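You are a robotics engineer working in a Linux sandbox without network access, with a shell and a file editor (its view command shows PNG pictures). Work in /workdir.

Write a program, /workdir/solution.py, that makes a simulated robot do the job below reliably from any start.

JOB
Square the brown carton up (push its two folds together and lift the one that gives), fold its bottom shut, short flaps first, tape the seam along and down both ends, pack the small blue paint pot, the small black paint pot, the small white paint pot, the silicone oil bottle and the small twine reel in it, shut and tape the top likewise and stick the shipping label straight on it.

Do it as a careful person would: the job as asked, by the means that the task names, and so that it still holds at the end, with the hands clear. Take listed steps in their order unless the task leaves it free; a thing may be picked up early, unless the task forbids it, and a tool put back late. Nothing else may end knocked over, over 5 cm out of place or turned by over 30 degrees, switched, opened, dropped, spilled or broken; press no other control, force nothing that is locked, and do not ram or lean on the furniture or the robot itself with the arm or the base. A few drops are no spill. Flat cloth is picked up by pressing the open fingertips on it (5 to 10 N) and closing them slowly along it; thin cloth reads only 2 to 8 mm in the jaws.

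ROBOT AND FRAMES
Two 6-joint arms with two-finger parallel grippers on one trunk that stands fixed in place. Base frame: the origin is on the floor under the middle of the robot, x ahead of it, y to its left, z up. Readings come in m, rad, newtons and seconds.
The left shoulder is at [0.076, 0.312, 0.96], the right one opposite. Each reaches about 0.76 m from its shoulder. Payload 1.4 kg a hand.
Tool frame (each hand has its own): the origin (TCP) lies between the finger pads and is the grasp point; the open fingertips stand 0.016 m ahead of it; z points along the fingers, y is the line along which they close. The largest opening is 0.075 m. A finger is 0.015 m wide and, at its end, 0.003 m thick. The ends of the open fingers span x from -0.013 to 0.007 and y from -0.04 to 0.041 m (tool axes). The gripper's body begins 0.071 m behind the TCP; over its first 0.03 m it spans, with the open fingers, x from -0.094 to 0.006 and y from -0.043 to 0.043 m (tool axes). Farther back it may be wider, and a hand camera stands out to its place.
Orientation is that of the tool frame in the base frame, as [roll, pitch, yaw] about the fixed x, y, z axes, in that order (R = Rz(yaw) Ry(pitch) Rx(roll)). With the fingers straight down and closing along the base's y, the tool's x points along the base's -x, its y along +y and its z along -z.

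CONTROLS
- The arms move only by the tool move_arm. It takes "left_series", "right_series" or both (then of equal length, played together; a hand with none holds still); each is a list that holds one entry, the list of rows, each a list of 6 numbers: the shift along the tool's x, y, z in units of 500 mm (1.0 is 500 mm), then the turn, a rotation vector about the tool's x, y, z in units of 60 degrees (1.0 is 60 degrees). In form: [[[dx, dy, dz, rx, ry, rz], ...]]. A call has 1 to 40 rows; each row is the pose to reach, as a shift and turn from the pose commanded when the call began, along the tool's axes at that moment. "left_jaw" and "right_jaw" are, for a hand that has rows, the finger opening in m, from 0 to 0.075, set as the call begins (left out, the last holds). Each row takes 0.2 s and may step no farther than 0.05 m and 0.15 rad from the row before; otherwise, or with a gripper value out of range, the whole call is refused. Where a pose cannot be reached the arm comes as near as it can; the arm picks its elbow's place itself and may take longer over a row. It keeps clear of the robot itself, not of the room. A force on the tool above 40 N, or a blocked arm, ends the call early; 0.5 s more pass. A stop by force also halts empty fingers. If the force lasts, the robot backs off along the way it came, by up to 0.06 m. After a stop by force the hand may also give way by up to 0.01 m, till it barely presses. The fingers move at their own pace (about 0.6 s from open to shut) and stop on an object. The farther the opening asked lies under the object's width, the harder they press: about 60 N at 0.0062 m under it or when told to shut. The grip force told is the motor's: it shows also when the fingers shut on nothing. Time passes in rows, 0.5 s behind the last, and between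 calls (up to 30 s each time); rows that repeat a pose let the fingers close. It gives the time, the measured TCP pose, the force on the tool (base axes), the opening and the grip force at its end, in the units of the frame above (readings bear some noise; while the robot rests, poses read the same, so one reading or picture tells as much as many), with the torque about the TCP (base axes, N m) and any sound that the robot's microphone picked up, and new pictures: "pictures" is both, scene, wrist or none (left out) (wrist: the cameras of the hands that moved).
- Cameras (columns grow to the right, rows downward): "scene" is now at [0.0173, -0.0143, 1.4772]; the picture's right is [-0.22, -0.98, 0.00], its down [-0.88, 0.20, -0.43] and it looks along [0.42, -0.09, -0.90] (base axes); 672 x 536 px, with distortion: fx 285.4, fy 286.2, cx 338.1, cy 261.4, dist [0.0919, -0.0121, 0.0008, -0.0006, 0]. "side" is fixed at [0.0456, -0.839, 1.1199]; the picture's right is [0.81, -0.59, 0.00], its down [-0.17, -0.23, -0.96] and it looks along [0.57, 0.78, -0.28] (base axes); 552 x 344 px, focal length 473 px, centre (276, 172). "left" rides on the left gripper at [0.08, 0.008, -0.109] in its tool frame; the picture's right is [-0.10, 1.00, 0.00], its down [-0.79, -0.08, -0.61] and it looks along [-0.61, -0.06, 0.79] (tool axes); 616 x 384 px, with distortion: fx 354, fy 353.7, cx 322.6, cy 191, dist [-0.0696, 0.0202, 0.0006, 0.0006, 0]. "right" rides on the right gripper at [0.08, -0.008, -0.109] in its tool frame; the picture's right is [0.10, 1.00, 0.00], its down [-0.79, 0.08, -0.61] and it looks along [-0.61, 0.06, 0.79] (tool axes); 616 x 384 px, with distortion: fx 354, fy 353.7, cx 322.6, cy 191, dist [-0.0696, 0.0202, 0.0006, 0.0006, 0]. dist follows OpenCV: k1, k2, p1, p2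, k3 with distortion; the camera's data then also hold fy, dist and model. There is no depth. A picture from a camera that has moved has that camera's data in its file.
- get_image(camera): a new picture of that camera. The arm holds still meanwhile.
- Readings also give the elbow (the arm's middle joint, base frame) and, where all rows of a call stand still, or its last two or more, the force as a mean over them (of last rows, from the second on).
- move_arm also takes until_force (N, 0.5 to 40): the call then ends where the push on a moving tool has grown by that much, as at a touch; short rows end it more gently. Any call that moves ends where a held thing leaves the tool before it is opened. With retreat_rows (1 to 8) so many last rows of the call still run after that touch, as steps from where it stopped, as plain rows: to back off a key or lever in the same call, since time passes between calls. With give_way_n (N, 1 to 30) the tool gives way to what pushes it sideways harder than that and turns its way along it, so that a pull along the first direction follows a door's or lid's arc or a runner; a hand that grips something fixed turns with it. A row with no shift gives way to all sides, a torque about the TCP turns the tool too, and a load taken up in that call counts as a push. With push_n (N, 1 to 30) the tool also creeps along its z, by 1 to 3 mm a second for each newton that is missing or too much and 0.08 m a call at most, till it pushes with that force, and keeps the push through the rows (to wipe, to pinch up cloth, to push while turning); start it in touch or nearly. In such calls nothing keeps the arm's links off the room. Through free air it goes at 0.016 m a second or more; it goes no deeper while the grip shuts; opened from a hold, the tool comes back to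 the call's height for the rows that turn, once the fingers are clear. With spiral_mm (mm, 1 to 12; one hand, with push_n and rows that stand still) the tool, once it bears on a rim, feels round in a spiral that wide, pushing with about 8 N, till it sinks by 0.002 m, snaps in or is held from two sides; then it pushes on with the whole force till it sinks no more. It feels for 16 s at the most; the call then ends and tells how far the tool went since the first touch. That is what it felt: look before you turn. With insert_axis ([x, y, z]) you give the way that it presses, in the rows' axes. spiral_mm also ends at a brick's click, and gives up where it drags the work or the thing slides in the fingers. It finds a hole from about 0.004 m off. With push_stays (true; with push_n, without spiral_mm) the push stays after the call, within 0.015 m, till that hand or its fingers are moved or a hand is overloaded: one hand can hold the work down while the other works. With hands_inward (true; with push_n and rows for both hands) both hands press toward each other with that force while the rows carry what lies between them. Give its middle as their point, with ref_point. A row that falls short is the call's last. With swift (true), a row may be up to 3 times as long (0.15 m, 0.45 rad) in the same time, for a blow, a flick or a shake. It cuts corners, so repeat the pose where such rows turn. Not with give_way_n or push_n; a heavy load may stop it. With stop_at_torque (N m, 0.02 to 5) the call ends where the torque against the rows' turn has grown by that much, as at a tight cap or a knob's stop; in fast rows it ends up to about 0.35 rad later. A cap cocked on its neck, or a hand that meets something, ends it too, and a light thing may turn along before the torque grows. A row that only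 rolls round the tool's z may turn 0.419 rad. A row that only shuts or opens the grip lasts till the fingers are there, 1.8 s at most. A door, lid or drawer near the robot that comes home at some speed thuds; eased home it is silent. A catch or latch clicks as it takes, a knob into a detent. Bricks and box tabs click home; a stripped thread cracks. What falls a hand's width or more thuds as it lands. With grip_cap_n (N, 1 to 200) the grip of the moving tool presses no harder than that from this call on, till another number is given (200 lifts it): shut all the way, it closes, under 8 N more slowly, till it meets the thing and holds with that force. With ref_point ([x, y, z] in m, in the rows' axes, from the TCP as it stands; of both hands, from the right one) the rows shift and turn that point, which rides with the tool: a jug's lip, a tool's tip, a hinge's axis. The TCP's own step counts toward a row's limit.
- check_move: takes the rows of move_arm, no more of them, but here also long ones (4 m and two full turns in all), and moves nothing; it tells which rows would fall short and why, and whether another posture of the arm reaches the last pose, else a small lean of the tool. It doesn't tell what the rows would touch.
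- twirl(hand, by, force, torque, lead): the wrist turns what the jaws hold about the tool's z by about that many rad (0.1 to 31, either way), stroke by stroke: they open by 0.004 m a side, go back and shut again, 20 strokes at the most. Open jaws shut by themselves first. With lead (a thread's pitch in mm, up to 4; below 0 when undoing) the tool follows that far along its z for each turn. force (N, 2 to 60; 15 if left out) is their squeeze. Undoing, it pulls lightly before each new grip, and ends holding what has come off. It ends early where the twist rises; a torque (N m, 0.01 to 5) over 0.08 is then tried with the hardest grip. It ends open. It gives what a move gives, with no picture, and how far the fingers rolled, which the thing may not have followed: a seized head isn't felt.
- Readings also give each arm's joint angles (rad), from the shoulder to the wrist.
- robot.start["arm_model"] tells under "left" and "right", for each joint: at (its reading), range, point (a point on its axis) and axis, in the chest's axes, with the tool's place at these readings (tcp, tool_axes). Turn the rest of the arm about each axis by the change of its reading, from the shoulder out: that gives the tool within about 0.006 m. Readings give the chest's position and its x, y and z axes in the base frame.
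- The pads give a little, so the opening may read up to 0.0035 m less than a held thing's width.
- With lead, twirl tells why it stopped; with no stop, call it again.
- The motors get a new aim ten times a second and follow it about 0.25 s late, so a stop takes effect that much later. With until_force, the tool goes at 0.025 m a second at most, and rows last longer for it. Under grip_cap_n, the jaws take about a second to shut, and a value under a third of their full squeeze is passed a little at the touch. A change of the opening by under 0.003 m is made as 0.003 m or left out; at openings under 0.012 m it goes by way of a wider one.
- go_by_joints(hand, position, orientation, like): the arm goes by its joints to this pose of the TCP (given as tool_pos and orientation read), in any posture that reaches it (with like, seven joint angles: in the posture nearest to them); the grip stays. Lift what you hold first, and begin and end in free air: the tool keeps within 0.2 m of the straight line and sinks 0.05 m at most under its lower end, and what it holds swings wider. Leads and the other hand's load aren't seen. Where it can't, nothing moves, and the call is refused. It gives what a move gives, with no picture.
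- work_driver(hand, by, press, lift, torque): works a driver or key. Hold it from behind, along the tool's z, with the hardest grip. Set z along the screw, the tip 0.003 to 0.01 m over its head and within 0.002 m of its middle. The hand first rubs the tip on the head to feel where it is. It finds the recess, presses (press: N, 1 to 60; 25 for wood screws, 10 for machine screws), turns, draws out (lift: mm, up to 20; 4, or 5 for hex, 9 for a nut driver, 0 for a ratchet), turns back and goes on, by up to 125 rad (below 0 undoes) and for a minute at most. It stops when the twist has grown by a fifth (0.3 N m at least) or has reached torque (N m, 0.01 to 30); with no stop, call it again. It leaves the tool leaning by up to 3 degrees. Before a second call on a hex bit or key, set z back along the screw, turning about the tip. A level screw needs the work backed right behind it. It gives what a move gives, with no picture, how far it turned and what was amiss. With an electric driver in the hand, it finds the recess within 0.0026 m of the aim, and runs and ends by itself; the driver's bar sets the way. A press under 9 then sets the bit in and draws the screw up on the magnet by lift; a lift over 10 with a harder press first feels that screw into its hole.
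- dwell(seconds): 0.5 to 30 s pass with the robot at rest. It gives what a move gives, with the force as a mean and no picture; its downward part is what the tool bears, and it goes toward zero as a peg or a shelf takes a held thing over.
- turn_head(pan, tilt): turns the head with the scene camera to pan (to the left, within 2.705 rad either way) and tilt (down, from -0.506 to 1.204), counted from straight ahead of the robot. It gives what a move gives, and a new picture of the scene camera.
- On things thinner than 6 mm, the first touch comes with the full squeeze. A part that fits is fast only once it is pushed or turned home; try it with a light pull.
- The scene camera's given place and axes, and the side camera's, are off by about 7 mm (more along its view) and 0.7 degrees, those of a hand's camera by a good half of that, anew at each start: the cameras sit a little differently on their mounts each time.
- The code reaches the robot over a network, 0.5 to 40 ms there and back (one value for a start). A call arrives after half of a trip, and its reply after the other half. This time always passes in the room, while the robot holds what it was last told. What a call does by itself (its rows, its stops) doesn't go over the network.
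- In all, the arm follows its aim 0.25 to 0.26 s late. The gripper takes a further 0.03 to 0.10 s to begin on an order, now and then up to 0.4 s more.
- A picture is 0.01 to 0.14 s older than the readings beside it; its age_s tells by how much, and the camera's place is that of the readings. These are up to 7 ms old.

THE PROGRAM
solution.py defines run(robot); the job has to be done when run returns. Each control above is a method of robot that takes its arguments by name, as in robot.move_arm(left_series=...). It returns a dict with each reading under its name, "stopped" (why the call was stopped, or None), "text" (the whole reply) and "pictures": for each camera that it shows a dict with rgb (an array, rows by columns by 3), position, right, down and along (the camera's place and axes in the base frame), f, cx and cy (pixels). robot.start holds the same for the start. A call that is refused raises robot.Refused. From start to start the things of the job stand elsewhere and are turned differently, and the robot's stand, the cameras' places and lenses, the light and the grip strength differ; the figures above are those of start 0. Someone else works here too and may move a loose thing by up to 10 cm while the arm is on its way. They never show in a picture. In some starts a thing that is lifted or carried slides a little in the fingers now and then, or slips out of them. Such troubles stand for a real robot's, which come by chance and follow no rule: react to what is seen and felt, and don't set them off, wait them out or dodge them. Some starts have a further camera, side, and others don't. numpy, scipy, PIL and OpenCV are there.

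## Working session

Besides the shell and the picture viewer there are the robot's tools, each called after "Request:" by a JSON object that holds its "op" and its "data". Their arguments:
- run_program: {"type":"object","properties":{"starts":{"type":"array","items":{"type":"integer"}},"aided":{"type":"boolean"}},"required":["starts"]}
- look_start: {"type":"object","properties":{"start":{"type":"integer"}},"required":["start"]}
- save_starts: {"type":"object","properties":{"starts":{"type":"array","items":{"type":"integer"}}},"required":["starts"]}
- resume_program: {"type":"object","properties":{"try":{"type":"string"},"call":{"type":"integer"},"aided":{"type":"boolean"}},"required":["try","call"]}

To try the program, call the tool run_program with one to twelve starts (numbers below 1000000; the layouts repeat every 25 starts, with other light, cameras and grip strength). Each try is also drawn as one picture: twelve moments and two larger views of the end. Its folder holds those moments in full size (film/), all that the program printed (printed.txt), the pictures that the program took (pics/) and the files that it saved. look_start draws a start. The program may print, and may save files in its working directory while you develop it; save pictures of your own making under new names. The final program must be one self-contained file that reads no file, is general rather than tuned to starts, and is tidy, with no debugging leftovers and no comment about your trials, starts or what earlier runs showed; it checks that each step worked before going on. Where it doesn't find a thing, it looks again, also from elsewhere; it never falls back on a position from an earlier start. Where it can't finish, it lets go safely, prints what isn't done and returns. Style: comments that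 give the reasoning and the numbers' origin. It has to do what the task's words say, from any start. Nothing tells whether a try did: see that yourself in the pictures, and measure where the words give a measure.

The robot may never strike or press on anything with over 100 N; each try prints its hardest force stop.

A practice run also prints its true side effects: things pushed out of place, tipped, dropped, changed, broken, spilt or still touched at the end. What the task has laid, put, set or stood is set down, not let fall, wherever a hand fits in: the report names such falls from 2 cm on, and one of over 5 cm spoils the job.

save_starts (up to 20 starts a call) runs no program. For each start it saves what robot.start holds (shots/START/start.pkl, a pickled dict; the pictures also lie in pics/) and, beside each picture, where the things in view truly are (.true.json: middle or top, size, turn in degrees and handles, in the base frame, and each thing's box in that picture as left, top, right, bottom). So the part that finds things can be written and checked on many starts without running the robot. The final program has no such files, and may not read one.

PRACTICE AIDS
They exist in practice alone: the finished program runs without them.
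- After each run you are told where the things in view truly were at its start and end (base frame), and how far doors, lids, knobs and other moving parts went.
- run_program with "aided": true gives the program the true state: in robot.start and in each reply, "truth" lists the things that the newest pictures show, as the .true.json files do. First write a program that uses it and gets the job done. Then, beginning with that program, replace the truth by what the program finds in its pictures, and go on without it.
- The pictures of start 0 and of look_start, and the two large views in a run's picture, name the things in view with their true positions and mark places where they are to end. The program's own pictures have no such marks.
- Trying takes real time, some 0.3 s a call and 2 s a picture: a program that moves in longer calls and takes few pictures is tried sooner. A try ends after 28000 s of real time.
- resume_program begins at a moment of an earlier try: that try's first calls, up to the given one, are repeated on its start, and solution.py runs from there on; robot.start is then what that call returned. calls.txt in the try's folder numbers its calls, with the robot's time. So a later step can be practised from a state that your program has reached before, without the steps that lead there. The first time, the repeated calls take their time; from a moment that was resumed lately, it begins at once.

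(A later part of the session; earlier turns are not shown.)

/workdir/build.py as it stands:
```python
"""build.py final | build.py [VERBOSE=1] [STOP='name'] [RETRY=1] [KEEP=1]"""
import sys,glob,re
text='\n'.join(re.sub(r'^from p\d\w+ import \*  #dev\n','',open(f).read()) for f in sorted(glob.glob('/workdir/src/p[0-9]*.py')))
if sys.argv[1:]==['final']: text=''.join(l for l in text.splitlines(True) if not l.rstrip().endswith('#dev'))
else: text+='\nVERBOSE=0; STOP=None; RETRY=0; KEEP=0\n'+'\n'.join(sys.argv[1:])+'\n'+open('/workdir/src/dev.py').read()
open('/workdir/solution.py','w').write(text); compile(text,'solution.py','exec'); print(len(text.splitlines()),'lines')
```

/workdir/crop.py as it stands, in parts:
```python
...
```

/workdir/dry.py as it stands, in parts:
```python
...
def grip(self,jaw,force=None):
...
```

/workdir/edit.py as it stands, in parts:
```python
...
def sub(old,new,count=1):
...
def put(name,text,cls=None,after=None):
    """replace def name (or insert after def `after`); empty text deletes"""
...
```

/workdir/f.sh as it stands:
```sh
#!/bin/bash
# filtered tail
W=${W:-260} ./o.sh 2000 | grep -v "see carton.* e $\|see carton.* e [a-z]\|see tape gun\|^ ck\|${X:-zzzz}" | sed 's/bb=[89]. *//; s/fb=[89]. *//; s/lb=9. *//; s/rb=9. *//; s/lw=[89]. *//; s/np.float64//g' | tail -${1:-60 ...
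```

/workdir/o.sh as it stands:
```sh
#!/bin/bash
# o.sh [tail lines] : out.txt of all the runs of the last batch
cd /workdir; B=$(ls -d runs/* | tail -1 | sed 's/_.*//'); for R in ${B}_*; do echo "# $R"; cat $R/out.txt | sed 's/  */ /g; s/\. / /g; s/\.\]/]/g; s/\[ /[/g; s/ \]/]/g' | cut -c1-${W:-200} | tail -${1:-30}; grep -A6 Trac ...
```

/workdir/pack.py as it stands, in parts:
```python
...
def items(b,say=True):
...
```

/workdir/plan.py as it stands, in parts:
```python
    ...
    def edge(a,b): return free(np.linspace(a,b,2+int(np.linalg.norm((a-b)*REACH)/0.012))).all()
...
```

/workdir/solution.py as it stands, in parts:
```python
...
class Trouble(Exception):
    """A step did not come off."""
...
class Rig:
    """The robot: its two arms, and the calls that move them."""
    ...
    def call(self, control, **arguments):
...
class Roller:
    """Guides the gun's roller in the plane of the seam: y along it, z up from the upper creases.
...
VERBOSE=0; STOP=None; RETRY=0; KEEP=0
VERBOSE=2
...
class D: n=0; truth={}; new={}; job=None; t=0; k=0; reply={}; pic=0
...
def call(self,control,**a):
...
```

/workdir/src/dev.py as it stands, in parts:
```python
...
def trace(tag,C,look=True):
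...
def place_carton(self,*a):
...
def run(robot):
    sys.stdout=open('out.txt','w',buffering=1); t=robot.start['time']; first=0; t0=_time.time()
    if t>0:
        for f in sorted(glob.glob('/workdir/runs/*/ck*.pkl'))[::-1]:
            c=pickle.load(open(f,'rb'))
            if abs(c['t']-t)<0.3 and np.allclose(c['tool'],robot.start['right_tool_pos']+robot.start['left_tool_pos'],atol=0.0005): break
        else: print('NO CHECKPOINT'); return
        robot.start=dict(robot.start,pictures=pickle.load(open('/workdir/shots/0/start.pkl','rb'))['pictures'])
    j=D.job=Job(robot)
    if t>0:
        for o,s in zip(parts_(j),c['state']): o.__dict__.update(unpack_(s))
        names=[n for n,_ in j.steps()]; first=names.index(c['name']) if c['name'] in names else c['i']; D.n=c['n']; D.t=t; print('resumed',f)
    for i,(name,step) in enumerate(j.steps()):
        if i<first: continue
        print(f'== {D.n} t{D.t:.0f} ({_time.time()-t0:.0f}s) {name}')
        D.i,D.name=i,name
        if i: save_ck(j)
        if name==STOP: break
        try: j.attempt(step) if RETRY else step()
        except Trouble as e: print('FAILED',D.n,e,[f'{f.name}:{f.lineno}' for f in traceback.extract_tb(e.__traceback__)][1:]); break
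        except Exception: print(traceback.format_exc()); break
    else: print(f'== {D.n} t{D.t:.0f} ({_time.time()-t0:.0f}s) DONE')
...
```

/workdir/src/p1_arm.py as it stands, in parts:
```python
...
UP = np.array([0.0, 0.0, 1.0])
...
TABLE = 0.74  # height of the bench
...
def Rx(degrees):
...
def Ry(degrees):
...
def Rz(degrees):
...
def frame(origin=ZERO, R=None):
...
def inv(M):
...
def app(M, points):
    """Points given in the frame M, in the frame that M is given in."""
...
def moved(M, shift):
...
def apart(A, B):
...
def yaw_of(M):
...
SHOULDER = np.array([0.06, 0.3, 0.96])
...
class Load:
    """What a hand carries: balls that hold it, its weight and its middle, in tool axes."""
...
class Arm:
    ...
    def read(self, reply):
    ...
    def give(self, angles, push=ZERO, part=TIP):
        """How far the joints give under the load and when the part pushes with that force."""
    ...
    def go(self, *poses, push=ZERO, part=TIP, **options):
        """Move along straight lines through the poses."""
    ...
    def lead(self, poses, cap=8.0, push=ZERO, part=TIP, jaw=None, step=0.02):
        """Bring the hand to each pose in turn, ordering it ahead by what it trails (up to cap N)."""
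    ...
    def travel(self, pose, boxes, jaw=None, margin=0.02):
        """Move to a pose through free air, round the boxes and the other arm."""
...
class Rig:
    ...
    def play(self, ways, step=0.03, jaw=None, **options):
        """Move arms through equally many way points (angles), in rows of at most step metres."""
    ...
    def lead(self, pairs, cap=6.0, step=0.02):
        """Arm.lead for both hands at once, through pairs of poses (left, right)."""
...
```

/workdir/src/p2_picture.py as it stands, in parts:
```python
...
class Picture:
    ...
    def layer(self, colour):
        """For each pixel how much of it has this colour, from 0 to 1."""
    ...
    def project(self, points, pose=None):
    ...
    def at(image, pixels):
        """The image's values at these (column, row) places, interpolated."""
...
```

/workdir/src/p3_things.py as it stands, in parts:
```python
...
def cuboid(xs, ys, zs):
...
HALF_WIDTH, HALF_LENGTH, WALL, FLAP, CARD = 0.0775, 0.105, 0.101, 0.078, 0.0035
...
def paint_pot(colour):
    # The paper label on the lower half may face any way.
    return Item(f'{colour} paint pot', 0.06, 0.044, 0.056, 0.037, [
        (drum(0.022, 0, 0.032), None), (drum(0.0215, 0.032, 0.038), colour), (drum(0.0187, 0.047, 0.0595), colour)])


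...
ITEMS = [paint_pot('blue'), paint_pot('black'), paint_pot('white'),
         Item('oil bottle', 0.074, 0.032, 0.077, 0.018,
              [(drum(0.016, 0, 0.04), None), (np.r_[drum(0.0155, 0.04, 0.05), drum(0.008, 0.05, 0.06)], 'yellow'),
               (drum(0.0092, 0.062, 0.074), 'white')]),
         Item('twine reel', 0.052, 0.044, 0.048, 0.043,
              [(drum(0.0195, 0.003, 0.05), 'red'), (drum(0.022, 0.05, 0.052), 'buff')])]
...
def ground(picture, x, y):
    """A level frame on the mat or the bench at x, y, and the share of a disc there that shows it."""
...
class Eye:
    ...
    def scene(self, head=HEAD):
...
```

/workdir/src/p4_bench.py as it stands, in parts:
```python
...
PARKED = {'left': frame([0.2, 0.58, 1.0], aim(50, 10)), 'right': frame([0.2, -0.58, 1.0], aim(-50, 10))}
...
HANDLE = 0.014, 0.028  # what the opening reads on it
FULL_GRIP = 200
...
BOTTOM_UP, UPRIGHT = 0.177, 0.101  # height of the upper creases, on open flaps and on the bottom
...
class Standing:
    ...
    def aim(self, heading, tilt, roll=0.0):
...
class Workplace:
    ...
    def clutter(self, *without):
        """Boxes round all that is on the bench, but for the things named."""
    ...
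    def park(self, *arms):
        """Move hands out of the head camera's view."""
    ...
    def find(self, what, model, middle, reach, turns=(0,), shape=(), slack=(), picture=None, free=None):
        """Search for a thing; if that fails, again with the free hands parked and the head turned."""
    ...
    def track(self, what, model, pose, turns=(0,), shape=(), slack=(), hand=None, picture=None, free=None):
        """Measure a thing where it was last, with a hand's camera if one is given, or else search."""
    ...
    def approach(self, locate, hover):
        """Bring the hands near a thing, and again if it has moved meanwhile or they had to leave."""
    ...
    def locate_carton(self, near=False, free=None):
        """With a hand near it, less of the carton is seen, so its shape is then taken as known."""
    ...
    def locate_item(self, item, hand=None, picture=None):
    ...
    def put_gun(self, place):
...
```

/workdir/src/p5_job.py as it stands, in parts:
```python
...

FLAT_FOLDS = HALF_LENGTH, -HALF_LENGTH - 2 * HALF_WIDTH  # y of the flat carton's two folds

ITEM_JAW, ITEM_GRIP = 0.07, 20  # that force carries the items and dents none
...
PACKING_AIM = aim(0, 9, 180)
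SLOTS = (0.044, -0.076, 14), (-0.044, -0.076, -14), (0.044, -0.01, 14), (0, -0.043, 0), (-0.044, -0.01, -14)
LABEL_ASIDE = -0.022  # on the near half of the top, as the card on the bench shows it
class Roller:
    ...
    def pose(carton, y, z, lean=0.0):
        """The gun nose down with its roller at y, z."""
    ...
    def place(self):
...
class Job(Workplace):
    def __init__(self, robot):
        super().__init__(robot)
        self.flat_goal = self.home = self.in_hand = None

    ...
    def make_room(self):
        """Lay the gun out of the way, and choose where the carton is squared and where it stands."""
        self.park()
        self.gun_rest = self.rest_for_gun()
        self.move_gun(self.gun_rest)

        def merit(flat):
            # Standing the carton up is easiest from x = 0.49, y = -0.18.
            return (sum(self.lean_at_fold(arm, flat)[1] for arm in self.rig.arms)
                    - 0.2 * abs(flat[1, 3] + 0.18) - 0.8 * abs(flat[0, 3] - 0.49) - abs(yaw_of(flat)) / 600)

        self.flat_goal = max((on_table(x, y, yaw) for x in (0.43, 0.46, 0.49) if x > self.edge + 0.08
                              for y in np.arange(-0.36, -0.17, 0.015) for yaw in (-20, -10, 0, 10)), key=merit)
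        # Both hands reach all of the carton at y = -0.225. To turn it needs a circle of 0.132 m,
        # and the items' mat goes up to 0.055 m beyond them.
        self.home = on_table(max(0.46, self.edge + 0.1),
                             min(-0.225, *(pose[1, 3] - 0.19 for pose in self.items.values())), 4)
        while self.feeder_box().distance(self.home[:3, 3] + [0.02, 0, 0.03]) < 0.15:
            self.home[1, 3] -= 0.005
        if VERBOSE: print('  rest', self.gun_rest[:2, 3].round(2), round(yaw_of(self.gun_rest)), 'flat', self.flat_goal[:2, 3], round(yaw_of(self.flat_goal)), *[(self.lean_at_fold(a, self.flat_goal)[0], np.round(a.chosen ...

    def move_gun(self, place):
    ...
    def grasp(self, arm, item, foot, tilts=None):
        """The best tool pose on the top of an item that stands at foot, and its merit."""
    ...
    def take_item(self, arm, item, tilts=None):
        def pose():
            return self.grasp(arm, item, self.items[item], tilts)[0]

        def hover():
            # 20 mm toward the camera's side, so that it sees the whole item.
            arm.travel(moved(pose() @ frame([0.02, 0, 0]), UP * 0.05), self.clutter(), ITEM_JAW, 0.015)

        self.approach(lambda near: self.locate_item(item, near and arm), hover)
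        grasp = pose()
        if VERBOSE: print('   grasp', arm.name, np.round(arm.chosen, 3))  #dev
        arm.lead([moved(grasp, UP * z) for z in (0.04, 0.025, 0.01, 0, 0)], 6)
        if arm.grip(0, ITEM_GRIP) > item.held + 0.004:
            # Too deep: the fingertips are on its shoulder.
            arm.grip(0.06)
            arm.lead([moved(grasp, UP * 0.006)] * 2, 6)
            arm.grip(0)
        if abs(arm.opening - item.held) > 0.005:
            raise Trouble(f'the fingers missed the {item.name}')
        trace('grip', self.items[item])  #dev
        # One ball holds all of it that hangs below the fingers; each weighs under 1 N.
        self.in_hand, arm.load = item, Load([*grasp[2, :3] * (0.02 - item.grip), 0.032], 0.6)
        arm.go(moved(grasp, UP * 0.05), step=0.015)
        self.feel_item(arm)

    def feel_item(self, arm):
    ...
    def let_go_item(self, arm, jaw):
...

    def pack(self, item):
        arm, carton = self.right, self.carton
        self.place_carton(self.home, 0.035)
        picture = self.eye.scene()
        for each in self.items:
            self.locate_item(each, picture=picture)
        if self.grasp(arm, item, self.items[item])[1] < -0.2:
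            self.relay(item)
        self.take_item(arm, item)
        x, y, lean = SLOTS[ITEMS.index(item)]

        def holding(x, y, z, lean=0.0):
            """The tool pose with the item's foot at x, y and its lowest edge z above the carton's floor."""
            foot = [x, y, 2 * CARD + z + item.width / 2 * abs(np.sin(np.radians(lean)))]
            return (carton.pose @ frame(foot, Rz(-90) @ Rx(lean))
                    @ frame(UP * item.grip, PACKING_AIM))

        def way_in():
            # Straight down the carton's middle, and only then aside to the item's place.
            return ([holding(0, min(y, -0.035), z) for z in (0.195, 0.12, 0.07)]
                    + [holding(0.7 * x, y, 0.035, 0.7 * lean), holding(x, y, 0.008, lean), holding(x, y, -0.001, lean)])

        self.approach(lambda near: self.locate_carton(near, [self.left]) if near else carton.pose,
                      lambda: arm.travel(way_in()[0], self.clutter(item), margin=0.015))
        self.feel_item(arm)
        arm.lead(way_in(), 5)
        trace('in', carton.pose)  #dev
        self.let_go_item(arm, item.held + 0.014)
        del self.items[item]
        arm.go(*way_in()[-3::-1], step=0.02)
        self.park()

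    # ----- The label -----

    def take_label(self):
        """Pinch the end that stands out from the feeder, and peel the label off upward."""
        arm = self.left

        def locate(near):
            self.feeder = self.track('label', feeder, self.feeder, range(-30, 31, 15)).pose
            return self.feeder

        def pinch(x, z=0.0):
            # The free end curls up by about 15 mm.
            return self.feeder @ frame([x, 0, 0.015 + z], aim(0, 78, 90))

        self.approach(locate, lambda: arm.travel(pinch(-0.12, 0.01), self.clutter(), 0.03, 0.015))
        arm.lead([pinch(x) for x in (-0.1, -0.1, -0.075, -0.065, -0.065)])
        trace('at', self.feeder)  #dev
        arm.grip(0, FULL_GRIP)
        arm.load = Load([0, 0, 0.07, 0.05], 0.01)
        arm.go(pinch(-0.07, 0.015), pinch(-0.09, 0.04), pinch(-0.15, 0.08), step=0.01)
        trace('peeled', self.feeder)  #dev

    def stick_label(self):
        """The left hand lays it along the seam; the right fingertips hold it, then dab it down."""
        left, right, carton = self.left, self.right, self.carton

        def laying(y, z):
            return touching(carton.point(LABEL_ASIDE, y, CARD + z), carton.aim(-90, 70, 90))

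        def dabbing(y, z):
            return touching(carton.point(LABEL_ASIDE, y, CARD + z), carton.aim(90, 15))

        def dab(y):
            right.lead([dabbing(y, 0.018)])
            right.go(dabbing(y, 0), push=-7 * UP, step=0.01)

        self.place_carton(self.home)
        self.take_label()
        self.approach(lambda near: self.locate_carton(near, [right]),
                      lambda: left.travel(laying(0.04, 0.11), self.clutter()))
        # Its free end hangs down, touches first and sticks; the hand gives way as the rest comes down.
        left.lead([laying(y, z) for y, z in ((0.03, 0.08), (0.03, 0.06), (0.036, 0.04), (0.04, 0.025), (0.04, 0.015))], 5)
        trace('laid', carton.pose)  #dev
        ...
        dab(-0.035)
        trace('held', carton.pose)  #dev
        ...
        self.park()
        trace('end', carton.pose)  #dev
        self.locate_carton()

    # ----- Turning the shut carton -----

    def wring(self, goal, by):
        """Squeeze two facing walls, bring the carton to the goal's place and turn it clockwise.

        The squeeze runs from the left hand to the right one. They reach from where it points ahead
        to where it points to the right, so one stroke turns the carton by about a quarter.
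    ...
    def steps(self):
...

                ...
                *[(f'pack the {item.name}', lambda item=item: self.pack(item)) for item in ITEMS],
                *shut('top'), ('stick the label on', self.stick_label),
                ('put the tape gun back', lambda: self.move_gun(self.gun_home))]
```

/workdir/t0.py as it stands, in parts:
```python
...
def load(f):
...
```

```bash
cd /workdir && W=420 ./f.sh 60 | sed 's/bt=90 ft=90 lt=90 rt=95//'
```

```text
# runs/094_start0
resumed /workdir/runs/093_start0/ck0929.pkl
== 929 t1308 (0s) turn the carton round for the rest of the top seam
 935 see carton [0.479 -0.217] -5 [95 87 87 88 90] 0.99 0.76 0.8 e [-2 14]  
 939 wrung l [-51 -68 78] o0 F[0 6 -1] r [28 91 73] o0 F[-1 -5 -3]  c[0.498 -0.164 0.792] t90
 947 see carton [0.474 -0.23] -105 [92 85 83 89 90] 0.99 0.84 1.0 e [-3 11]  
 951 wrung l [-35 -108 73] o0 F[-2 6 0] r [12 120 73] o0 F[1 -6 -0] bt=90 ft=90 lt=90 rt=94 c[0.543 -0.244 0.792] t90
 959 see carton [0.461 -0.225] 174 [94 84 76 91 86] 0.99 0.84 0.6 e [-3 13] bt=90 ft=90 lt=90 rt=94 
 963 wrung l [-30 -112 77] o0 F[2 4 -0] r [-16 116 81] o0 F[-0 -7 -1] bt=90 ft=90 lt=90 rt=94 
== 967 t1395 (69s) tape the second half of the top seam
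 971 see carton [0.47 -0.222] 0 [93 88 79 90 84] 1.00 0.76 0.6 e [-5 14] bt=90 ft=90 lt=90 rt=94 
 976 held l [3 62 117] o44 F[2 0 7] bt=90 ft=90 lt=90 rt=94 
 977 see carton [0.47 -0.222] 0 [94 90 90 90 90] 1.00 0.74 0.7 e [-5 14] bt=90 ft=90 lt=90 rt=94 
 991 held [-0 -0 -1] [-0.1 1.3 -0.4] 0.71 roller moved [-6 -2 1] ('e', array([10., 14., -5]), array([4., 12., -4]))
(1 2 -126 -53r) (1 2 -126 -53) (1 1 -127 -55) (1 -7 -126 -53) heard 999 snap, rip
(1 -5 -125 -42r) (1 0 -125 -27r) (1 2 -125 -16r) (1 3 -125 -12) (0 0 -123 -10) (0 2 -124 12) (0 -1 -121 24) (0 3 -108 31) (-1 -3 -105 15r) (-1 0 -105 17) 1009 corner l [3 62 117] o44 F[1 1 6] r [18 -137 330] o22 F[-2 -1 4] bt=90 ft=90 lt=90 rt=94 
(-1 0 -97 17) (-1 -1 -81 17r) (-1 -3 -65 17r) (-1 -3 -47 17r) (-1 -3 -39 16) (-1 2 -25 17r) (-1 2 -11 17r) (-1 1 0 17r) (-1 1 14 17) (-1 1 25 17r) (-1 1 40 18r) 1023 laid r [20 64 332] o22 F[-0 -0 3] bt=90 ft=90 lt=90 rt=94 
 heard 1024 snap
 heard 13 2
 end 324 [-0.02 -0.107 0] [0.028 -0.107 0.096] [0.004 -0.107 0.048]
 covered 0.81
== 1036 t1496 (175s) stick the label on
 1038 see label [0.616 0.051] 5 0.67 0.65 1.1 e [-5 18 0] 2 
 1040 see label [0.616 0.051] 4 0.58 0.54 1.6 e [-5 18 0] 1 
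 1046 at l [-50 -4 10] o29 F[-1 0 -0] bt=90 ft=90 lt=90 rt=94 bel [3 -18 0] t0 y89 der [29 -18 -38] t0 y89
 1049 peeled l [-126 -7 91] o0 F[1 -2 -1] bt=90 ft=90 lt=90 rt=94 bel [-77 -17 69] t27 y89 der [29 -18 -38] t0 y89
 1050 see carton [0.471 -0.222] -1 [94 87 87 88 90] 0.97 0.83 0.6 e [-3 14] bt=90 ft=90 lt=90 rt=94 
 1052 see carton [0.469 -0.22] 0 [95 87 87 88 90] 0.80 0.64 0.8 e [-5 16] bt=90 ft=90 lt=90 rt=94 
 1058 laid l [-21 41 118] o0 F[-0 0 1] bt=90 ft=90 lt=90 rt=94 bel [-17 -17 112] t1 y0 der [178 255 37] t0 y-87
 1062 held l [-21 41 118] o0 F[0 -2 0] r [-25 -36 110] o34 F[0 0 11] bt=90 ft=90 lt=90 rt=94 bel [-17 -17 111] t0 y0 der [178 255 37] t0 y-87
 1078 end bt=90 rt=94 bel [-17 -16 105] t0 y0
== 1079 t1557 (237s) put the tape gun back
== 1096 t1577 (252s) DONE
```

```bash
cd /workdir && python3 - <<'E'
import cv2,glob,numpy as np
R='runs/094_start0/pics/'
k=lambda s:int(s.split('/')[-1].split('_')[0])
r=sorted(glob.glob(R+'*right.png'),key=k); s=sorted(glob.glob(R+'*scene.png'),key=k); d=sorted(glob.glob(R+'*side.png'),key=k)
print([k(x) for x in r])
a=cv2.resize(cv2.imread(s[-1])[130:330,200:460],None,fx=2.3,fy=2.3,interpolation=cv2.INTER_CUBIC)
b=cv2.resize(cv2.imread(r[2])[60:384,130:500][::-1,::-1],(525,460),interpolation=cv2.INTER_CUBIC)
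cv2.imwrite('v/m.png',np.hstack([a[:460],b]))
E
```

```text
[1050, 1061, 1104, 1152]
```

View /workdir/v/m.png

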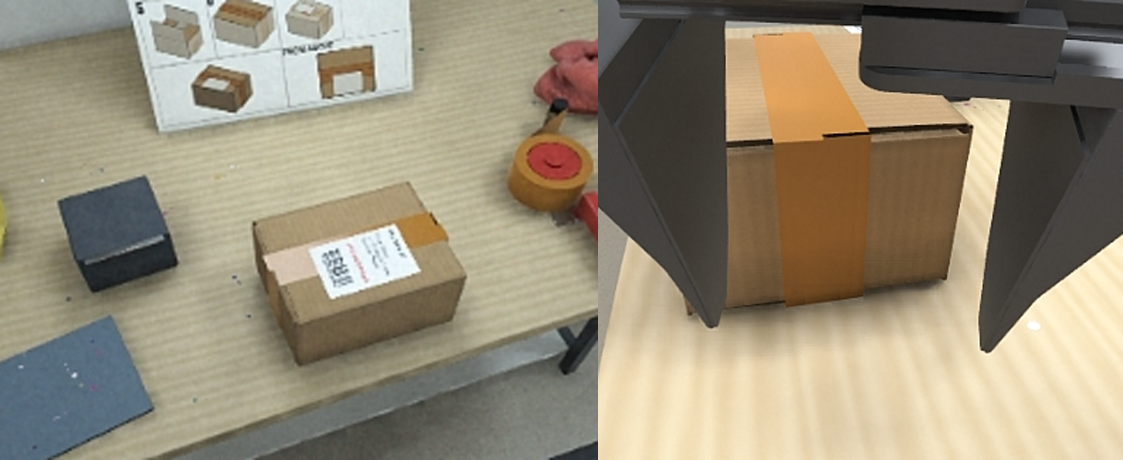

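```bash
cd /workdir && python3 build.py VERBOSE=1 "STOP='stick the label on'"; cat >> solution.py <<'E'
_mv=Roller.move; D.m=0
def mv(self,*a):
    D.m+=1
    if D.m==1: print('before',self.place*1000); self.arm.rig.call('get_image',camera='side')
    _mv(self,*a)
    if D.m in(1,3,4,5,6): self.arm.rig.call('get_image',camera='side')
    if D.m==6: raise Trouble('x')
Roller.move=mv
_c2=Rig.call
def c2(self,control,**a):
    r=_c2(self,control,**a)
    if r.get('heard'): print('  H',D.n,r['heard'])
    return r
Rig.call=c2
E
```

```text
2263 lines
```

Request:
{"op": "resume_program", "data": {"try": "094_start0", "call": 967}}

```text
start 0: the program ran to its end; ended at 1436 s after 38 calls; force stops 0; side effects: pk carton back top is still touched; pk carton front top is still touched; pk gun is still touched; picture: runs/095_start0/film.png
truly, at the start (base frame, m): brown carton middle [0.503, -0.131, 0.742], turned -96.0 degrees; small blue paint pot middle [0.487, 0.254, 0.776], turned -89.0 degrees; brown carton inside top [0.459, -0.126, 0.821], turned -96.0 degrees; small black paint pot middle [0.499, 0.177, 0.776], turned -81.0 degrees; small white paint pot middle [0.512, 0.1, 0.776], turned -73.0 degrees; silicone oil bottle middle [0.413, 0.209, 0.783], turned -81.0 degrees; small twine reel middle [0.428, 0.12, 0.772], turned 99.0 degrees; shipping label middle [0.621, 0.033, 0.815], turned -87.0 degrees; brown carton left bottom flap middle [0.42, -0.095, 0.748], turned to 0.0 degrees (shut 90.0, open 0.0); brown carton front bottom flap middle [0.414, -0.122, 0.742], turned to 0.0 degrees (shut 90.0, open 0.0); brown carton back bottom flap middle [0.397, -0.276, 0.751], turned to 0.0 degrees (shut 90.0, open 0.0); brown carton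 left wall middle [0.506, -0.104, 0.748], turned to 2.0 degrees (shut 90.0, open 0.0); brown carton right bottom flap middle [0.398, -0.303, 0.744], turned to -0.0 degrees (shut 90.0, open 0.0); brown carton back wall middle [0.487, -0.285, 0.751], turned to 178.0 degrees (shut 90.0, open 0.0); brown carton right wall middle [0.484, -0.313, 0.744], turned to 2.0 degrees (shut 90.0, open 0.0); brown carton left top flap middle [0.592, -0.113, 0.748], turned to 0.0 degrees (shut 90.0, open 0.0)
truly, at the end (base frame, m): shipping label middle [0.621, 0.033, 0.815], turned -87.0 degrees; brown carton left top flap middle [0.477, -0.168, 0.839], turned to 89.8 degrees (shut 90.0, open 0.0); brown carton left wall middle [0.477, -0.129, 0.792], turned to 87.5 degrees (shut 90.0, open 0.0); brown carton back top flap middle [0.434, -0.238, 0.843], turned to 90.0 degrees (shut 90.0, open 0.0); brown carton front top flap middle [0.514, -0.233, 0.843], turned to 90.1 degrees (shut 90.0, open 0.0); red tape gun middle [0.466, -0.407, 0.961], turned -2.0 degrees; brown carton back wall middle [0.395, -0.237, 0.792], turned to 92.5 degrees (shut 90.0, open 0.0); brown carton right top flap middle [0.471, -0.303, 0.836], turned to 94.4 degrees (shut 90.0, open 0.0); brown carton right wall middle [0.472, -0.343, 0.792], turned to 87.5 degrees (shut 90.0, open 0.0); label feeder middle [0.647, 0.035, 0.777], turned -87.0 degrees; order board middle [0.458, 0.17, 0.743], turned -81.0 degrees
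truly, parts that move: brown carton left bottom flap turns from 90 (shut) to 0 (open) degrees: 0 at the start, 0 to 0 on the way, 0 at the end; brown carton front bottom flap turns from 90 (shut) to 0 (open) degrees: 0 at the start, 0 to 0 on the way, 0 at the end; brown carton back bottom flap turns from 90 (shut) to 0 (open) degrees: 0 at the start, 0 to 0 on the way, 0 at the end; brown carton left wall turns from 90 (shut) to 0 (open) degrees: 2 at the start, 2 to 87.5 on the way, 87.5 at the end; brown carton right bottom flap turns from 90 (shut) to 0 (open) degrees: -0 at the start, -0 to -0 on the way, -0 at the end; brown carton back wall turns from 90 (shut) to 0 (open) degrees: 178 at the start, 92.5 to 178 on the way, 92.5 at the end; brown carton right wall turns from 90 (shut) to 0 (open) degrees: 2 at the start, 2 to 87.5 on the way, 87.5 at the end; brown carton left top flap turns from 90 (shut) to 0 (open) degrees: 0 at the start, 0 to 89.9 on the way, 89.8 at the end
```

```bash
cd /workdir && W=420 ./f.sh 12; python3 crop.py 6 200 110 380 270 2 3
```

```text
# runs/095_start0
resumed /workdir/runs/094_start0/ck0967.pkl
== 967 t1395 (0s) tape the second half of the top seam
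 975 held l [2 63 117] o44 F[-1 3 7]
 990 held [1 -0 -1] [-0.1 0.1 -0.3] 0.76 roller moved [-1 -1 -1] None
before [2.194 -135.58 -55.209]
(1 -1 -127 -56) H 997 rip
(1 1 -126 -55r) (1 1 -126 -55) heard 1000 snap, rip
 H 1000 snap, rip
(1 -4 -125 -51r) H 1002 rip
(1 -4 -125 -40r) (1 2 -125 -26) FAILED 1005 x ['tape_half:1833', 'climb:1442', 'mv:2270']
1005 1436.3 s get_image
```

View /workdir/v/m.png

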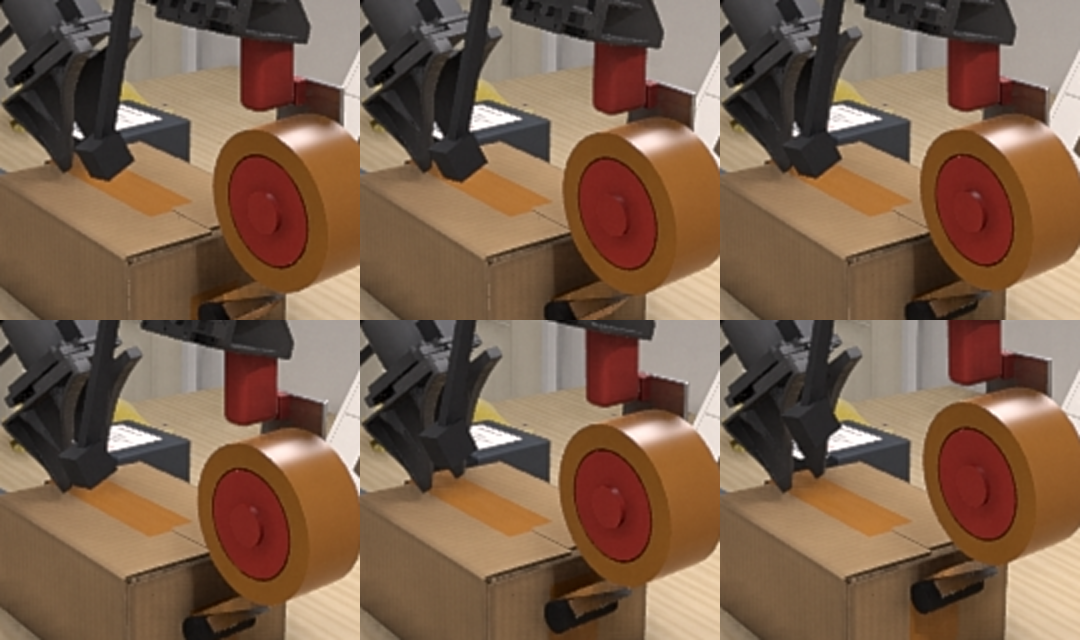

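```bash
cd /workdir && cat > /tmp/e.py <<'E'
from edit import *
sub("0.06, 0.044, 0.056, 0.037","0.06, 0.044, 0.06, 0.037")
put('pack','''
    def pack(self, item):
        arm, carton = self.right, self.carton
        if item not in self.items:
            return
        self.place_carton(self.home, 0.035)
        picture = self.eye.scene()
        for each in self.items:
            self.locate_item(each, picture=picture)
        if self.grasp(arm, item, self.items[item])[1] < -0.2:
            self.relay(item)
        self.take_item(arm, item)
        x, y, lean = SLOTS[ITEMS.index(item)]

        def holding(share, z, pitch=0.0):
            """The tool pose with the item's lowest edge z above the floor, that far toward its place."""
            foot = [share * x, np.interp(share, [0, 0.7], [-0.045, y]),
                    2 * CARD + z + item.width / 2 * abs(np.sin(np.radians(share * lean)))]
            return carton.pose @ frame(foot, Rx(pitch) @ Ry(-share * lean) @ Rz(-90)) @ frame(UP * item.grip, PACKING_AIM)

        def way_in():
            # In between the flaps, then aside while still above what is packed. There the hand
            # stands upright for a while, so that the fingers' backs pass the left flap's edge.
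            return [holding(0, 0.195), holding(0, 0.14), holding(0.4, 0.1, 9), holding(0.7, 0.075, 9),
                    holding(0.9, 0.04), holding(1, 0.008), holding(1, -0.001)]

        self.approach(lambda near: self.locate_carton(near, [self.left]) if near else carton.pose,
                      lambda: arm.travel(way_in()[0], self.clutter(item), margin=0.015))
        self.feel_item(arm)
        arm.lead(way_in(), 5)
        trace('in', carton.pose)  #dev
        self.feel_item(arm)
        if arm.pose[2, 3] > way_in()[-1][2, 3] + 0.018:
            raise Trouble(f"the {item.name} does not come down on the carton's floor")
        self.let_go_item(arm, item.held + 0.014)
        del self.items[item]
        arm.go(*way_in()[-3::-1], step=0.02)
        self.park()
''',cls='Job')
put('relay','''
    def set_down(self, arm, pose):
        """Stand the held item on the bench, with the tool at this pose."""
        arm.travel(moved(pose, UP * 0.04), self.clutter(self.in_hand), margin=0.012)
        arm.lead([moved(pose, UP * z) for z in (0.02, 0.006, -0.002)], 5, step=0.012)
        self.let_go_item(arm, ITEM_JAW)
        arm.go(moved(pose, UP * 0.06), step=0.02)

    def relay(self, item):
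        """The left hand brings an item to the free place at which the right one takes it best."""
        arm, picture, start = self.left, self.eye.scene(), self.items[item]
        places = [ground(picture, x, y) for x in np.arange(self.edge + 0.04, 0.55, 0.015)
                  for y in np.arange(-0.15, 0.2, 0.015) if np.hypot(x - SHOULDER[0], y + SHOULDER[1]) < 0.56]
        places = [foot for foot, even in places if even > 0.8]
        if not places:
            raise Trouble('there is no free place between the hands')
        goal = max(places, key=lambda foot: sum(self.grasp(hand, item, foot)[1] for hand in self.rig.arms)
                   - 0.2 * apart(foot, start))
        tilts = max(([15], [25], [35]), key=lambda tilts: sum(self.grasp(arm, item, foot, tilts)[1]
                                                              for foot in (start, goal)))
        if VERBOSE: print('   relay', goal[:3, 3], len(places), tilts, [round(self.grasp(hand, item, goal)[1], 2) for hand in self.rig.arms])  #dev
        self.take_item(arm, item, tilts)
        self.set_down(arm, self.grasp(arm, item, goal, tilts)[0])
        self.items[item] = goal
        self.park(arm)
''',cls='Job')
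sub("""        self.in_hand, arm.load = item, Load([*grasp[2, :3] * (0.02 - item.grip), 0.032], 0.6)
""","""        arm.load = Load([*grasp[2, :3] * (0.02 - item.grip), 0.032], 0.6)
        self.in_hand, self.taken_at = item, grasp
""")
sub("self.flat_goal = self.home = self.in_hand = None","self.flat_goal = self.home = self.in_hand = self.taken_at = None")
put('take_label','''
    def take_label(self):
        """Pinch the end that stands out from the feeder, and peel the label off upward."""
        arm = self.left

        def locate(near):
            self.feeder = self.track('label', feeder, self.feeder, range(-30, 31, 15)).pose
            return self.feeder

        def pinch(x, z=0.0):
            # The free end curls up by about 15 mm.
            return self.feeder @ frame([x, 0, 0.015 + z], aim(0, 78, 90))

        self.approach(locate, lambda: arm.travel(pinch(-0.12, 0.01), self.clutter(), 0.03, 0.015))
        arm.lead([pinch(x) for x in (-0.1, -0.1, -0.075, -0.065, -0.065)])
        trace('at', self.feeder)  #dev
        arm.grip(0, FULL_GRIP)
        arm.go(pinch(-0.07, 0.015), pinch(-0.09, 0.04), pinch(-0.15, 0.08), step=0.01)
        trace('peeled', self.feeder)  #dev
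        picture = self.eye.scene()
        far_end = app(self.feeder, cuboid(np.arange(0.03, 0.055, 0.005), np.arange(-0.03, 0.031, 0.005), [0]))
        print('   on feeder', picture.at(picture.layer('white'), picture.project(far_end)).mean().round(2))  #dev
        if picture.at(picture.layer('white'), picture.project(far_end)).mean() > 0.4:
            raise Trouble('the label is still on its feeder')
        arm.load = Load([0, 0, 0.07, 0.05], 0.01)
''',cls='Job')
sub("""        self.place_carton(self.home)
        self.take_label()
""","""        if not left.load.weight:
            self.place_carton(self.home)
            self.take_label()
""")
sub("""        trace('end', carton.pose)  #dev
        self.locate_carton()
""","""        trace('end', carton.pose)  #dev

    def check_label(self):
        top = self.locate_carton() @ frame([LABEL_ASIDE, 0, UPRIGHT + CARD], Rz(90))
        off = inv(top) @ self.find('label', label, top, (0.06, 0.06), (-20, 0, 20)).pose
        print('   label', (off[:2, 3] * 1000).round(), round(yaw_of(off), 1))  #dev
        if abs(yaw_of(off)) > 8 or abs(off[0, 3]) > HALF_LENGTH - 0.057 or abs(off[1, 3]) > 0.02:
            raise Trouble('the label does not lie straight on the top')
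""")
sub("""('stick the label on', self.stick_label),
                ('put the tape gun back', lambda: self.move_gun(self.gun_home))]""","""('stick the label on', self.stick_label),
                ('get the label straight', self.check_label), ('put the tape gun back', self.put_gun_back)]

    # ----- When a step does not come off -----

    def back_off(self, arm):
        \"\"\"Take the strain off a hand, and draw it away from what it works on.\"\"\"
        self.rig.play({arm: [arm.angles + arm.give(arm.angles)]})
        if arm.load.weight:
            arm.go(moved(arm.pose, UP * np.clip(TABLE + 0.25 - arm.pose[2, 3], 0.02, 0.2)), step=0.02)
        elif apart(arm.pose, PARKED[arm.name]) > 0.06:
            if arm.squeeze > 0.7 and arm.opening > 0.001:
                arm.grip(min(arm.opening + 0.025, 0.075))
            arm.go(moved(arm.pose @ frame([0, 0, -0.04]), UP * 0.02), step=0.015)

    def let_go(self):
        \"\"\"Bring the hands clear, and set down the gun or an item that they still hold.\"\"\"
        def put_away(arm):
            if arm is self.right and self.grip is not None:
                if arm.opening > HANDLE[0]:
                    self.put_gun(self.gun)
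                arm.load, self.grip = Load(), None
            elif self.in_hand and arm.load.weight:
                if arm.opening > self.in_hand.held / 2:
                    self.set_down(arm, self.taken_at)
                arm.load, self.in_hand = Load(), None

        for move, arm in itertools.product((self.back_off, put_away, self.park), (self.right, self.left)):
            try:
                move(arm)
            except Trouble as why:
                print(f'While letting go: {why}.')

    def attempt(self, name, step):
        \"\"\"Each step begins by looking at how things are, so it can simply be done again.\"\"\"
        for _ in range(TRIES):
            try:
                step()
                return True
            except Trouble as why:
                print(f'Could not {name}: {why}.')
                print('FAILED', D.n, [f'{f.name}:{f.lineno}' for f in traceback.extract_tb(why.__traceback__)][1:])  #dev
                if not RETRY: return False  #dev
                self.let_go()
        return False


def run(robot):
    job = Job(robot)
    steps = job.steps()
    for done, (name, step) in enumerate(steps):
        if not job.attempt(name, step):
            left_over = steps[done:-1]
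            if job.gun_rest is not None and not job.attempt(*steps[-1]):
                left_over.append(steps[-1])
            print('Not done: ' + '; '.join(name for name, _ in left_over) + '.')
            return
    print('The job is done.')""")
put('put_gun_back','''
    def put_gun_back(self):
        self.move_gun(self.gun_home)
''',cls='Job',after='move_gun')
sub("FLAT_FOLDS = ","TRIES = 4\nFLAT_FOLDS = ")
s=open('src/dev.py').read()
s=s.replace("""        try: j.attempt(step) if RETRY else step()
        except Trouble as e: print('FAILED',D.n,e,[f'{f.name}:{f.lineno}' for f in traceback.extract_tb(e.__traceback__)][1:]); break
""","""        try:
            if not j.attempt(name,step): print('GAVE UP'); break
""")
open('src/dev.py','w').write(s)
E
python3 /tmp/e.py; cat build.py; cat d2.sh; sed -n 1,80p src/p2_picture.py
```

```text
"""build.py final | build.py [VERBOSE=1] [STOP='name'] [RETRY=1] [KEEP=1]"""
import sys,glob,re
text='\n'.join(re.sub(r'^from p\d\w+ import \*  #dev\n','',open(f).read()) for f in sorted(glob.glob('/workdir/src/p[0-9]*.py')))
if sys.argv[1:]==['final']: text=''.join(l for l in text.splitlines(True) if not l.rstrip().endswith('#dev'))
else: text+='\nVERBOSE=0; STOP=None; RETRY=0; KEEP=0\n'+'\n'.join(sys.argv[1:])+'\n'+open('/workdir/src/dev.py').read()
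open('/workdir/solution.py','w').write(text); compile(text,'solution.py','exec'); print(len(text.splitlines()),'lines')
#!/bin/bash
# dry runs split over two processes
A=(); B=(); i=0; for s in "$@"; do if (( i++ % 2 )); then B+=($s); else A+=($s); fi; done
cd /workdir; export OMP_NUM_THREADS=1; python dry.py ${A[@]} > /tmp/a.txt 2>&1 & python dry.py ${B[@]} > /tmp/b.txt 2>&1; wait; cat /tmp/a.txt /tmp/b.txt | sed "s/np.float64//g; s/array//g; s/'//g"
from p1_arm import *  #dev

# ---------------------------------------------------------------------------------------------
# Pictures
#
# A thing is modelled as a list of parts, each the corners of a convex solid and a colour; later
# parts cover earlier ones, and a part whose colour is None may look anyhow.
# It is found by sliding its drawing over the picture, and measured by
# fitting the drawing's outlines to the colour edges.
# ---------------------------------------------------------------------------------------------

# Colours are told by (log red/green, log green/blue, log brightness), less the bench's values in
# the same camera. That takes out the camera's colour cast and the light; shade only changes the last.
CARD_TINT = np.array([0.09, 0.115])


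def ramp(value, none, full):
    return ((value - none) / (full - none)).clip(0, 1).astype(np.float32)


def card_share(rg, gb, light):
    brown = (rg * CARD_TINT[0] + gb * CARD_TINT[1]) / (CARD_TINT @ CARD_TINT)
    aside = (rg * CARD_TINT[1] - gb * CARD_TINT[0]) / (CARD_TINT @ CARD_TINT)
    return ramp(brown, 0.19, 0.81) * ramp(np.abs(aside) / (0.25 + 0.2 * np.abs(brown)), 2, 1)


def band(value, low, high, soft):
    return ramp(value, low - soft, low) * ramp(value, high + soft, high)


# Typical tones: red (0.9, 0), tape (0.3, 0.55), yellow (0.1, 1.1), blue (-0.4, -0.9), white and
# black (-0.1, -0.2), the mat (-0.22, -0.3). Each ramp lies halfway to the colours next to it.
COLOURS = {
    'card': card_share,
    'bench': lambda rg, gb, light: band(rg, -0.025, 0.05, 0.03) * band(gb, -0.04, 0.07, 0.04),
    'buff': lambda rg, gb, light: band(rg, -0.03, 0.15, 0.15) * band(gb, 0.03, 0.2, 0.2),
    'red': lambda rg, gb, light: ramp(rg, 0.3, 0.65) * ramp(gb, 0.45, 0.2),
    'tape': lambda rg, gb, light: band(rg, 0.18, 0.45, 0.12) * ramp(gb, 0.17, 0.4),
    'yellow': lambda rg, gb, light: ramp(rg, 0.45, 0.3) * ramp(gb, 0.2, 0.7),
    'blue': lambda rg, gb, light: ramp(gb, -0.4, -0.68),
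    'mat': lambda rg, gb, light: band(rg, -0.36, -0.17, 0.07) * band(gb, -0.45, -0.2, 0.12) * ramp(light, -0.1, -0.4),
    'white': lambda rg, gb, light: (band(rg, -0.14, -0.03, 0.07) * ramp(gb, -0.05, -0.13)
                                    * ramp(light, -0.55, 0.0)),
    'black': lambda rg, gb, light: (band(rg, -0.17, 0.0, 0.08) * band(gb, -0.35, -0.08, 0.15)
                                    * ramp(light, -0.6, -1.1)),
}


class Picture:
    """A picture without distortion, with its camera's pose and what is hidden in it."""

    def __init__(self, shot):
        self.focal = np.array([shot['f'], shot.get('fy', shot['f'])])
        self.centre = np.array([shot['cx'], shot['cy']])
        self.told = self.pose = frame(shot['position'], axes(shot['along'], shot['right']))
        rgb = np.asarray(shot['rgb'], np.uint8)
        self.shape = rows, columns = rgb.shape[:2]
        lens = np.r_[np.c_[np.diag(self.focal), self.centre], [UP]]
        u, v = cv2.initUndistortRectifyMap(lens, np.array(shot.get('dist', [0] * 5), float), None, lens,
                                           (columns, rows), cv2.CV_32FC1)
        rgb = cv2.remap(rgb, u, v, cv2.INTER_CUBIC, borderMode=cv2.BORDER_REPLICATE)
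        self.rgb = rgb  #dev
        self.hidden = (u < 2) | (v < 2) | (u > columns - 3) | (v > rows - 3)
        self.hidden[[0, -1]] = self.hidden[:, [0, -1]] = True
        logs = np.log(cv2.GaussianBlur(rgb.astype(np.float32), (0, 0), 0.6) + 4)
        self.tones = np.dstack([logs[..., :2] - logs[..., 1:], logs.mean(2)])
        self.bench, self.layers = ZERO, {}

    def layer(self, colour):
        """For each pixel how much of it has this colour, from 0 to 1."""
        if colour not in self.layers:
            self.layers[colour] = COLOURS[colour](*np.moveaxis(self.tones - self.bench, 2, 0))
        return self.layers[colour]

    def project(self, points, pose=None):
        seen = app(inv(self.pose if pose is None else pose), points)
        return self.centre + self.focal * seen[..., :2] / seen[..., 2:].clip(0.01)

    def scale(self, parts):
        """Pixels to the metre at the parts."""
```

```bash
cd /workdir && python3 build.py VERBOSE=1 RETRY=1 && (ONLY=pack,label,back timeout 500 ./d2.sh 0 19 | cut -c1-200 | tail -24)
```

```text
2344 lines
   grasp left [0.786 0.013]
   grasp right [0.198 0.018]
   relay [0.444 0.03  0.74 ] 166 [15] [(-0.02), (0.0)]
   grasp left [0.621 0.022]
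   grasp right [0.198 0.018]
   relay [0.474 0.03  0.74 ] 166 [15] [(-0.02), (0.0)]
   grasp left [0.584 0.035]
   grasp right [0.239 0.024]
   relay [0.369 0.06  0.74 ] 166 [15] [(-0.02), (0.0)]
   grasp left [0.844 0.03 ]
   grasp right [0.228 0.017]
   grasp right [0.138 0.079]
   on feeder 1.0
  FAILED stick the label on the label is still on its feeder [stick_label:2025, take_label:2006]
    {pack:1972 carton: -9, pack:1979 carton: 0}
# 19   rest [ 0.22 -0.77] 0 flat [ 0.49  -0.285] 0 ((-45, 42, 90), ([0.586, 0.018])) ((44, 38, 90), ([0.153, 0.015])) home [ 0.46  -0.293]
   grasp right [0.525 0.021]
   grasp right [0.306 0.019]
   grasp right [0.144 0.028]
   grasp right [0.174 0.039]
   grasp right [0.167 0.046]
   on feeder 1.0
  FAILED stick the label on the label is still on its feeder [stick_label:2025, take_label:2006]
    {pack:1972 carton: -9, pack:1979 carton: 0}
```

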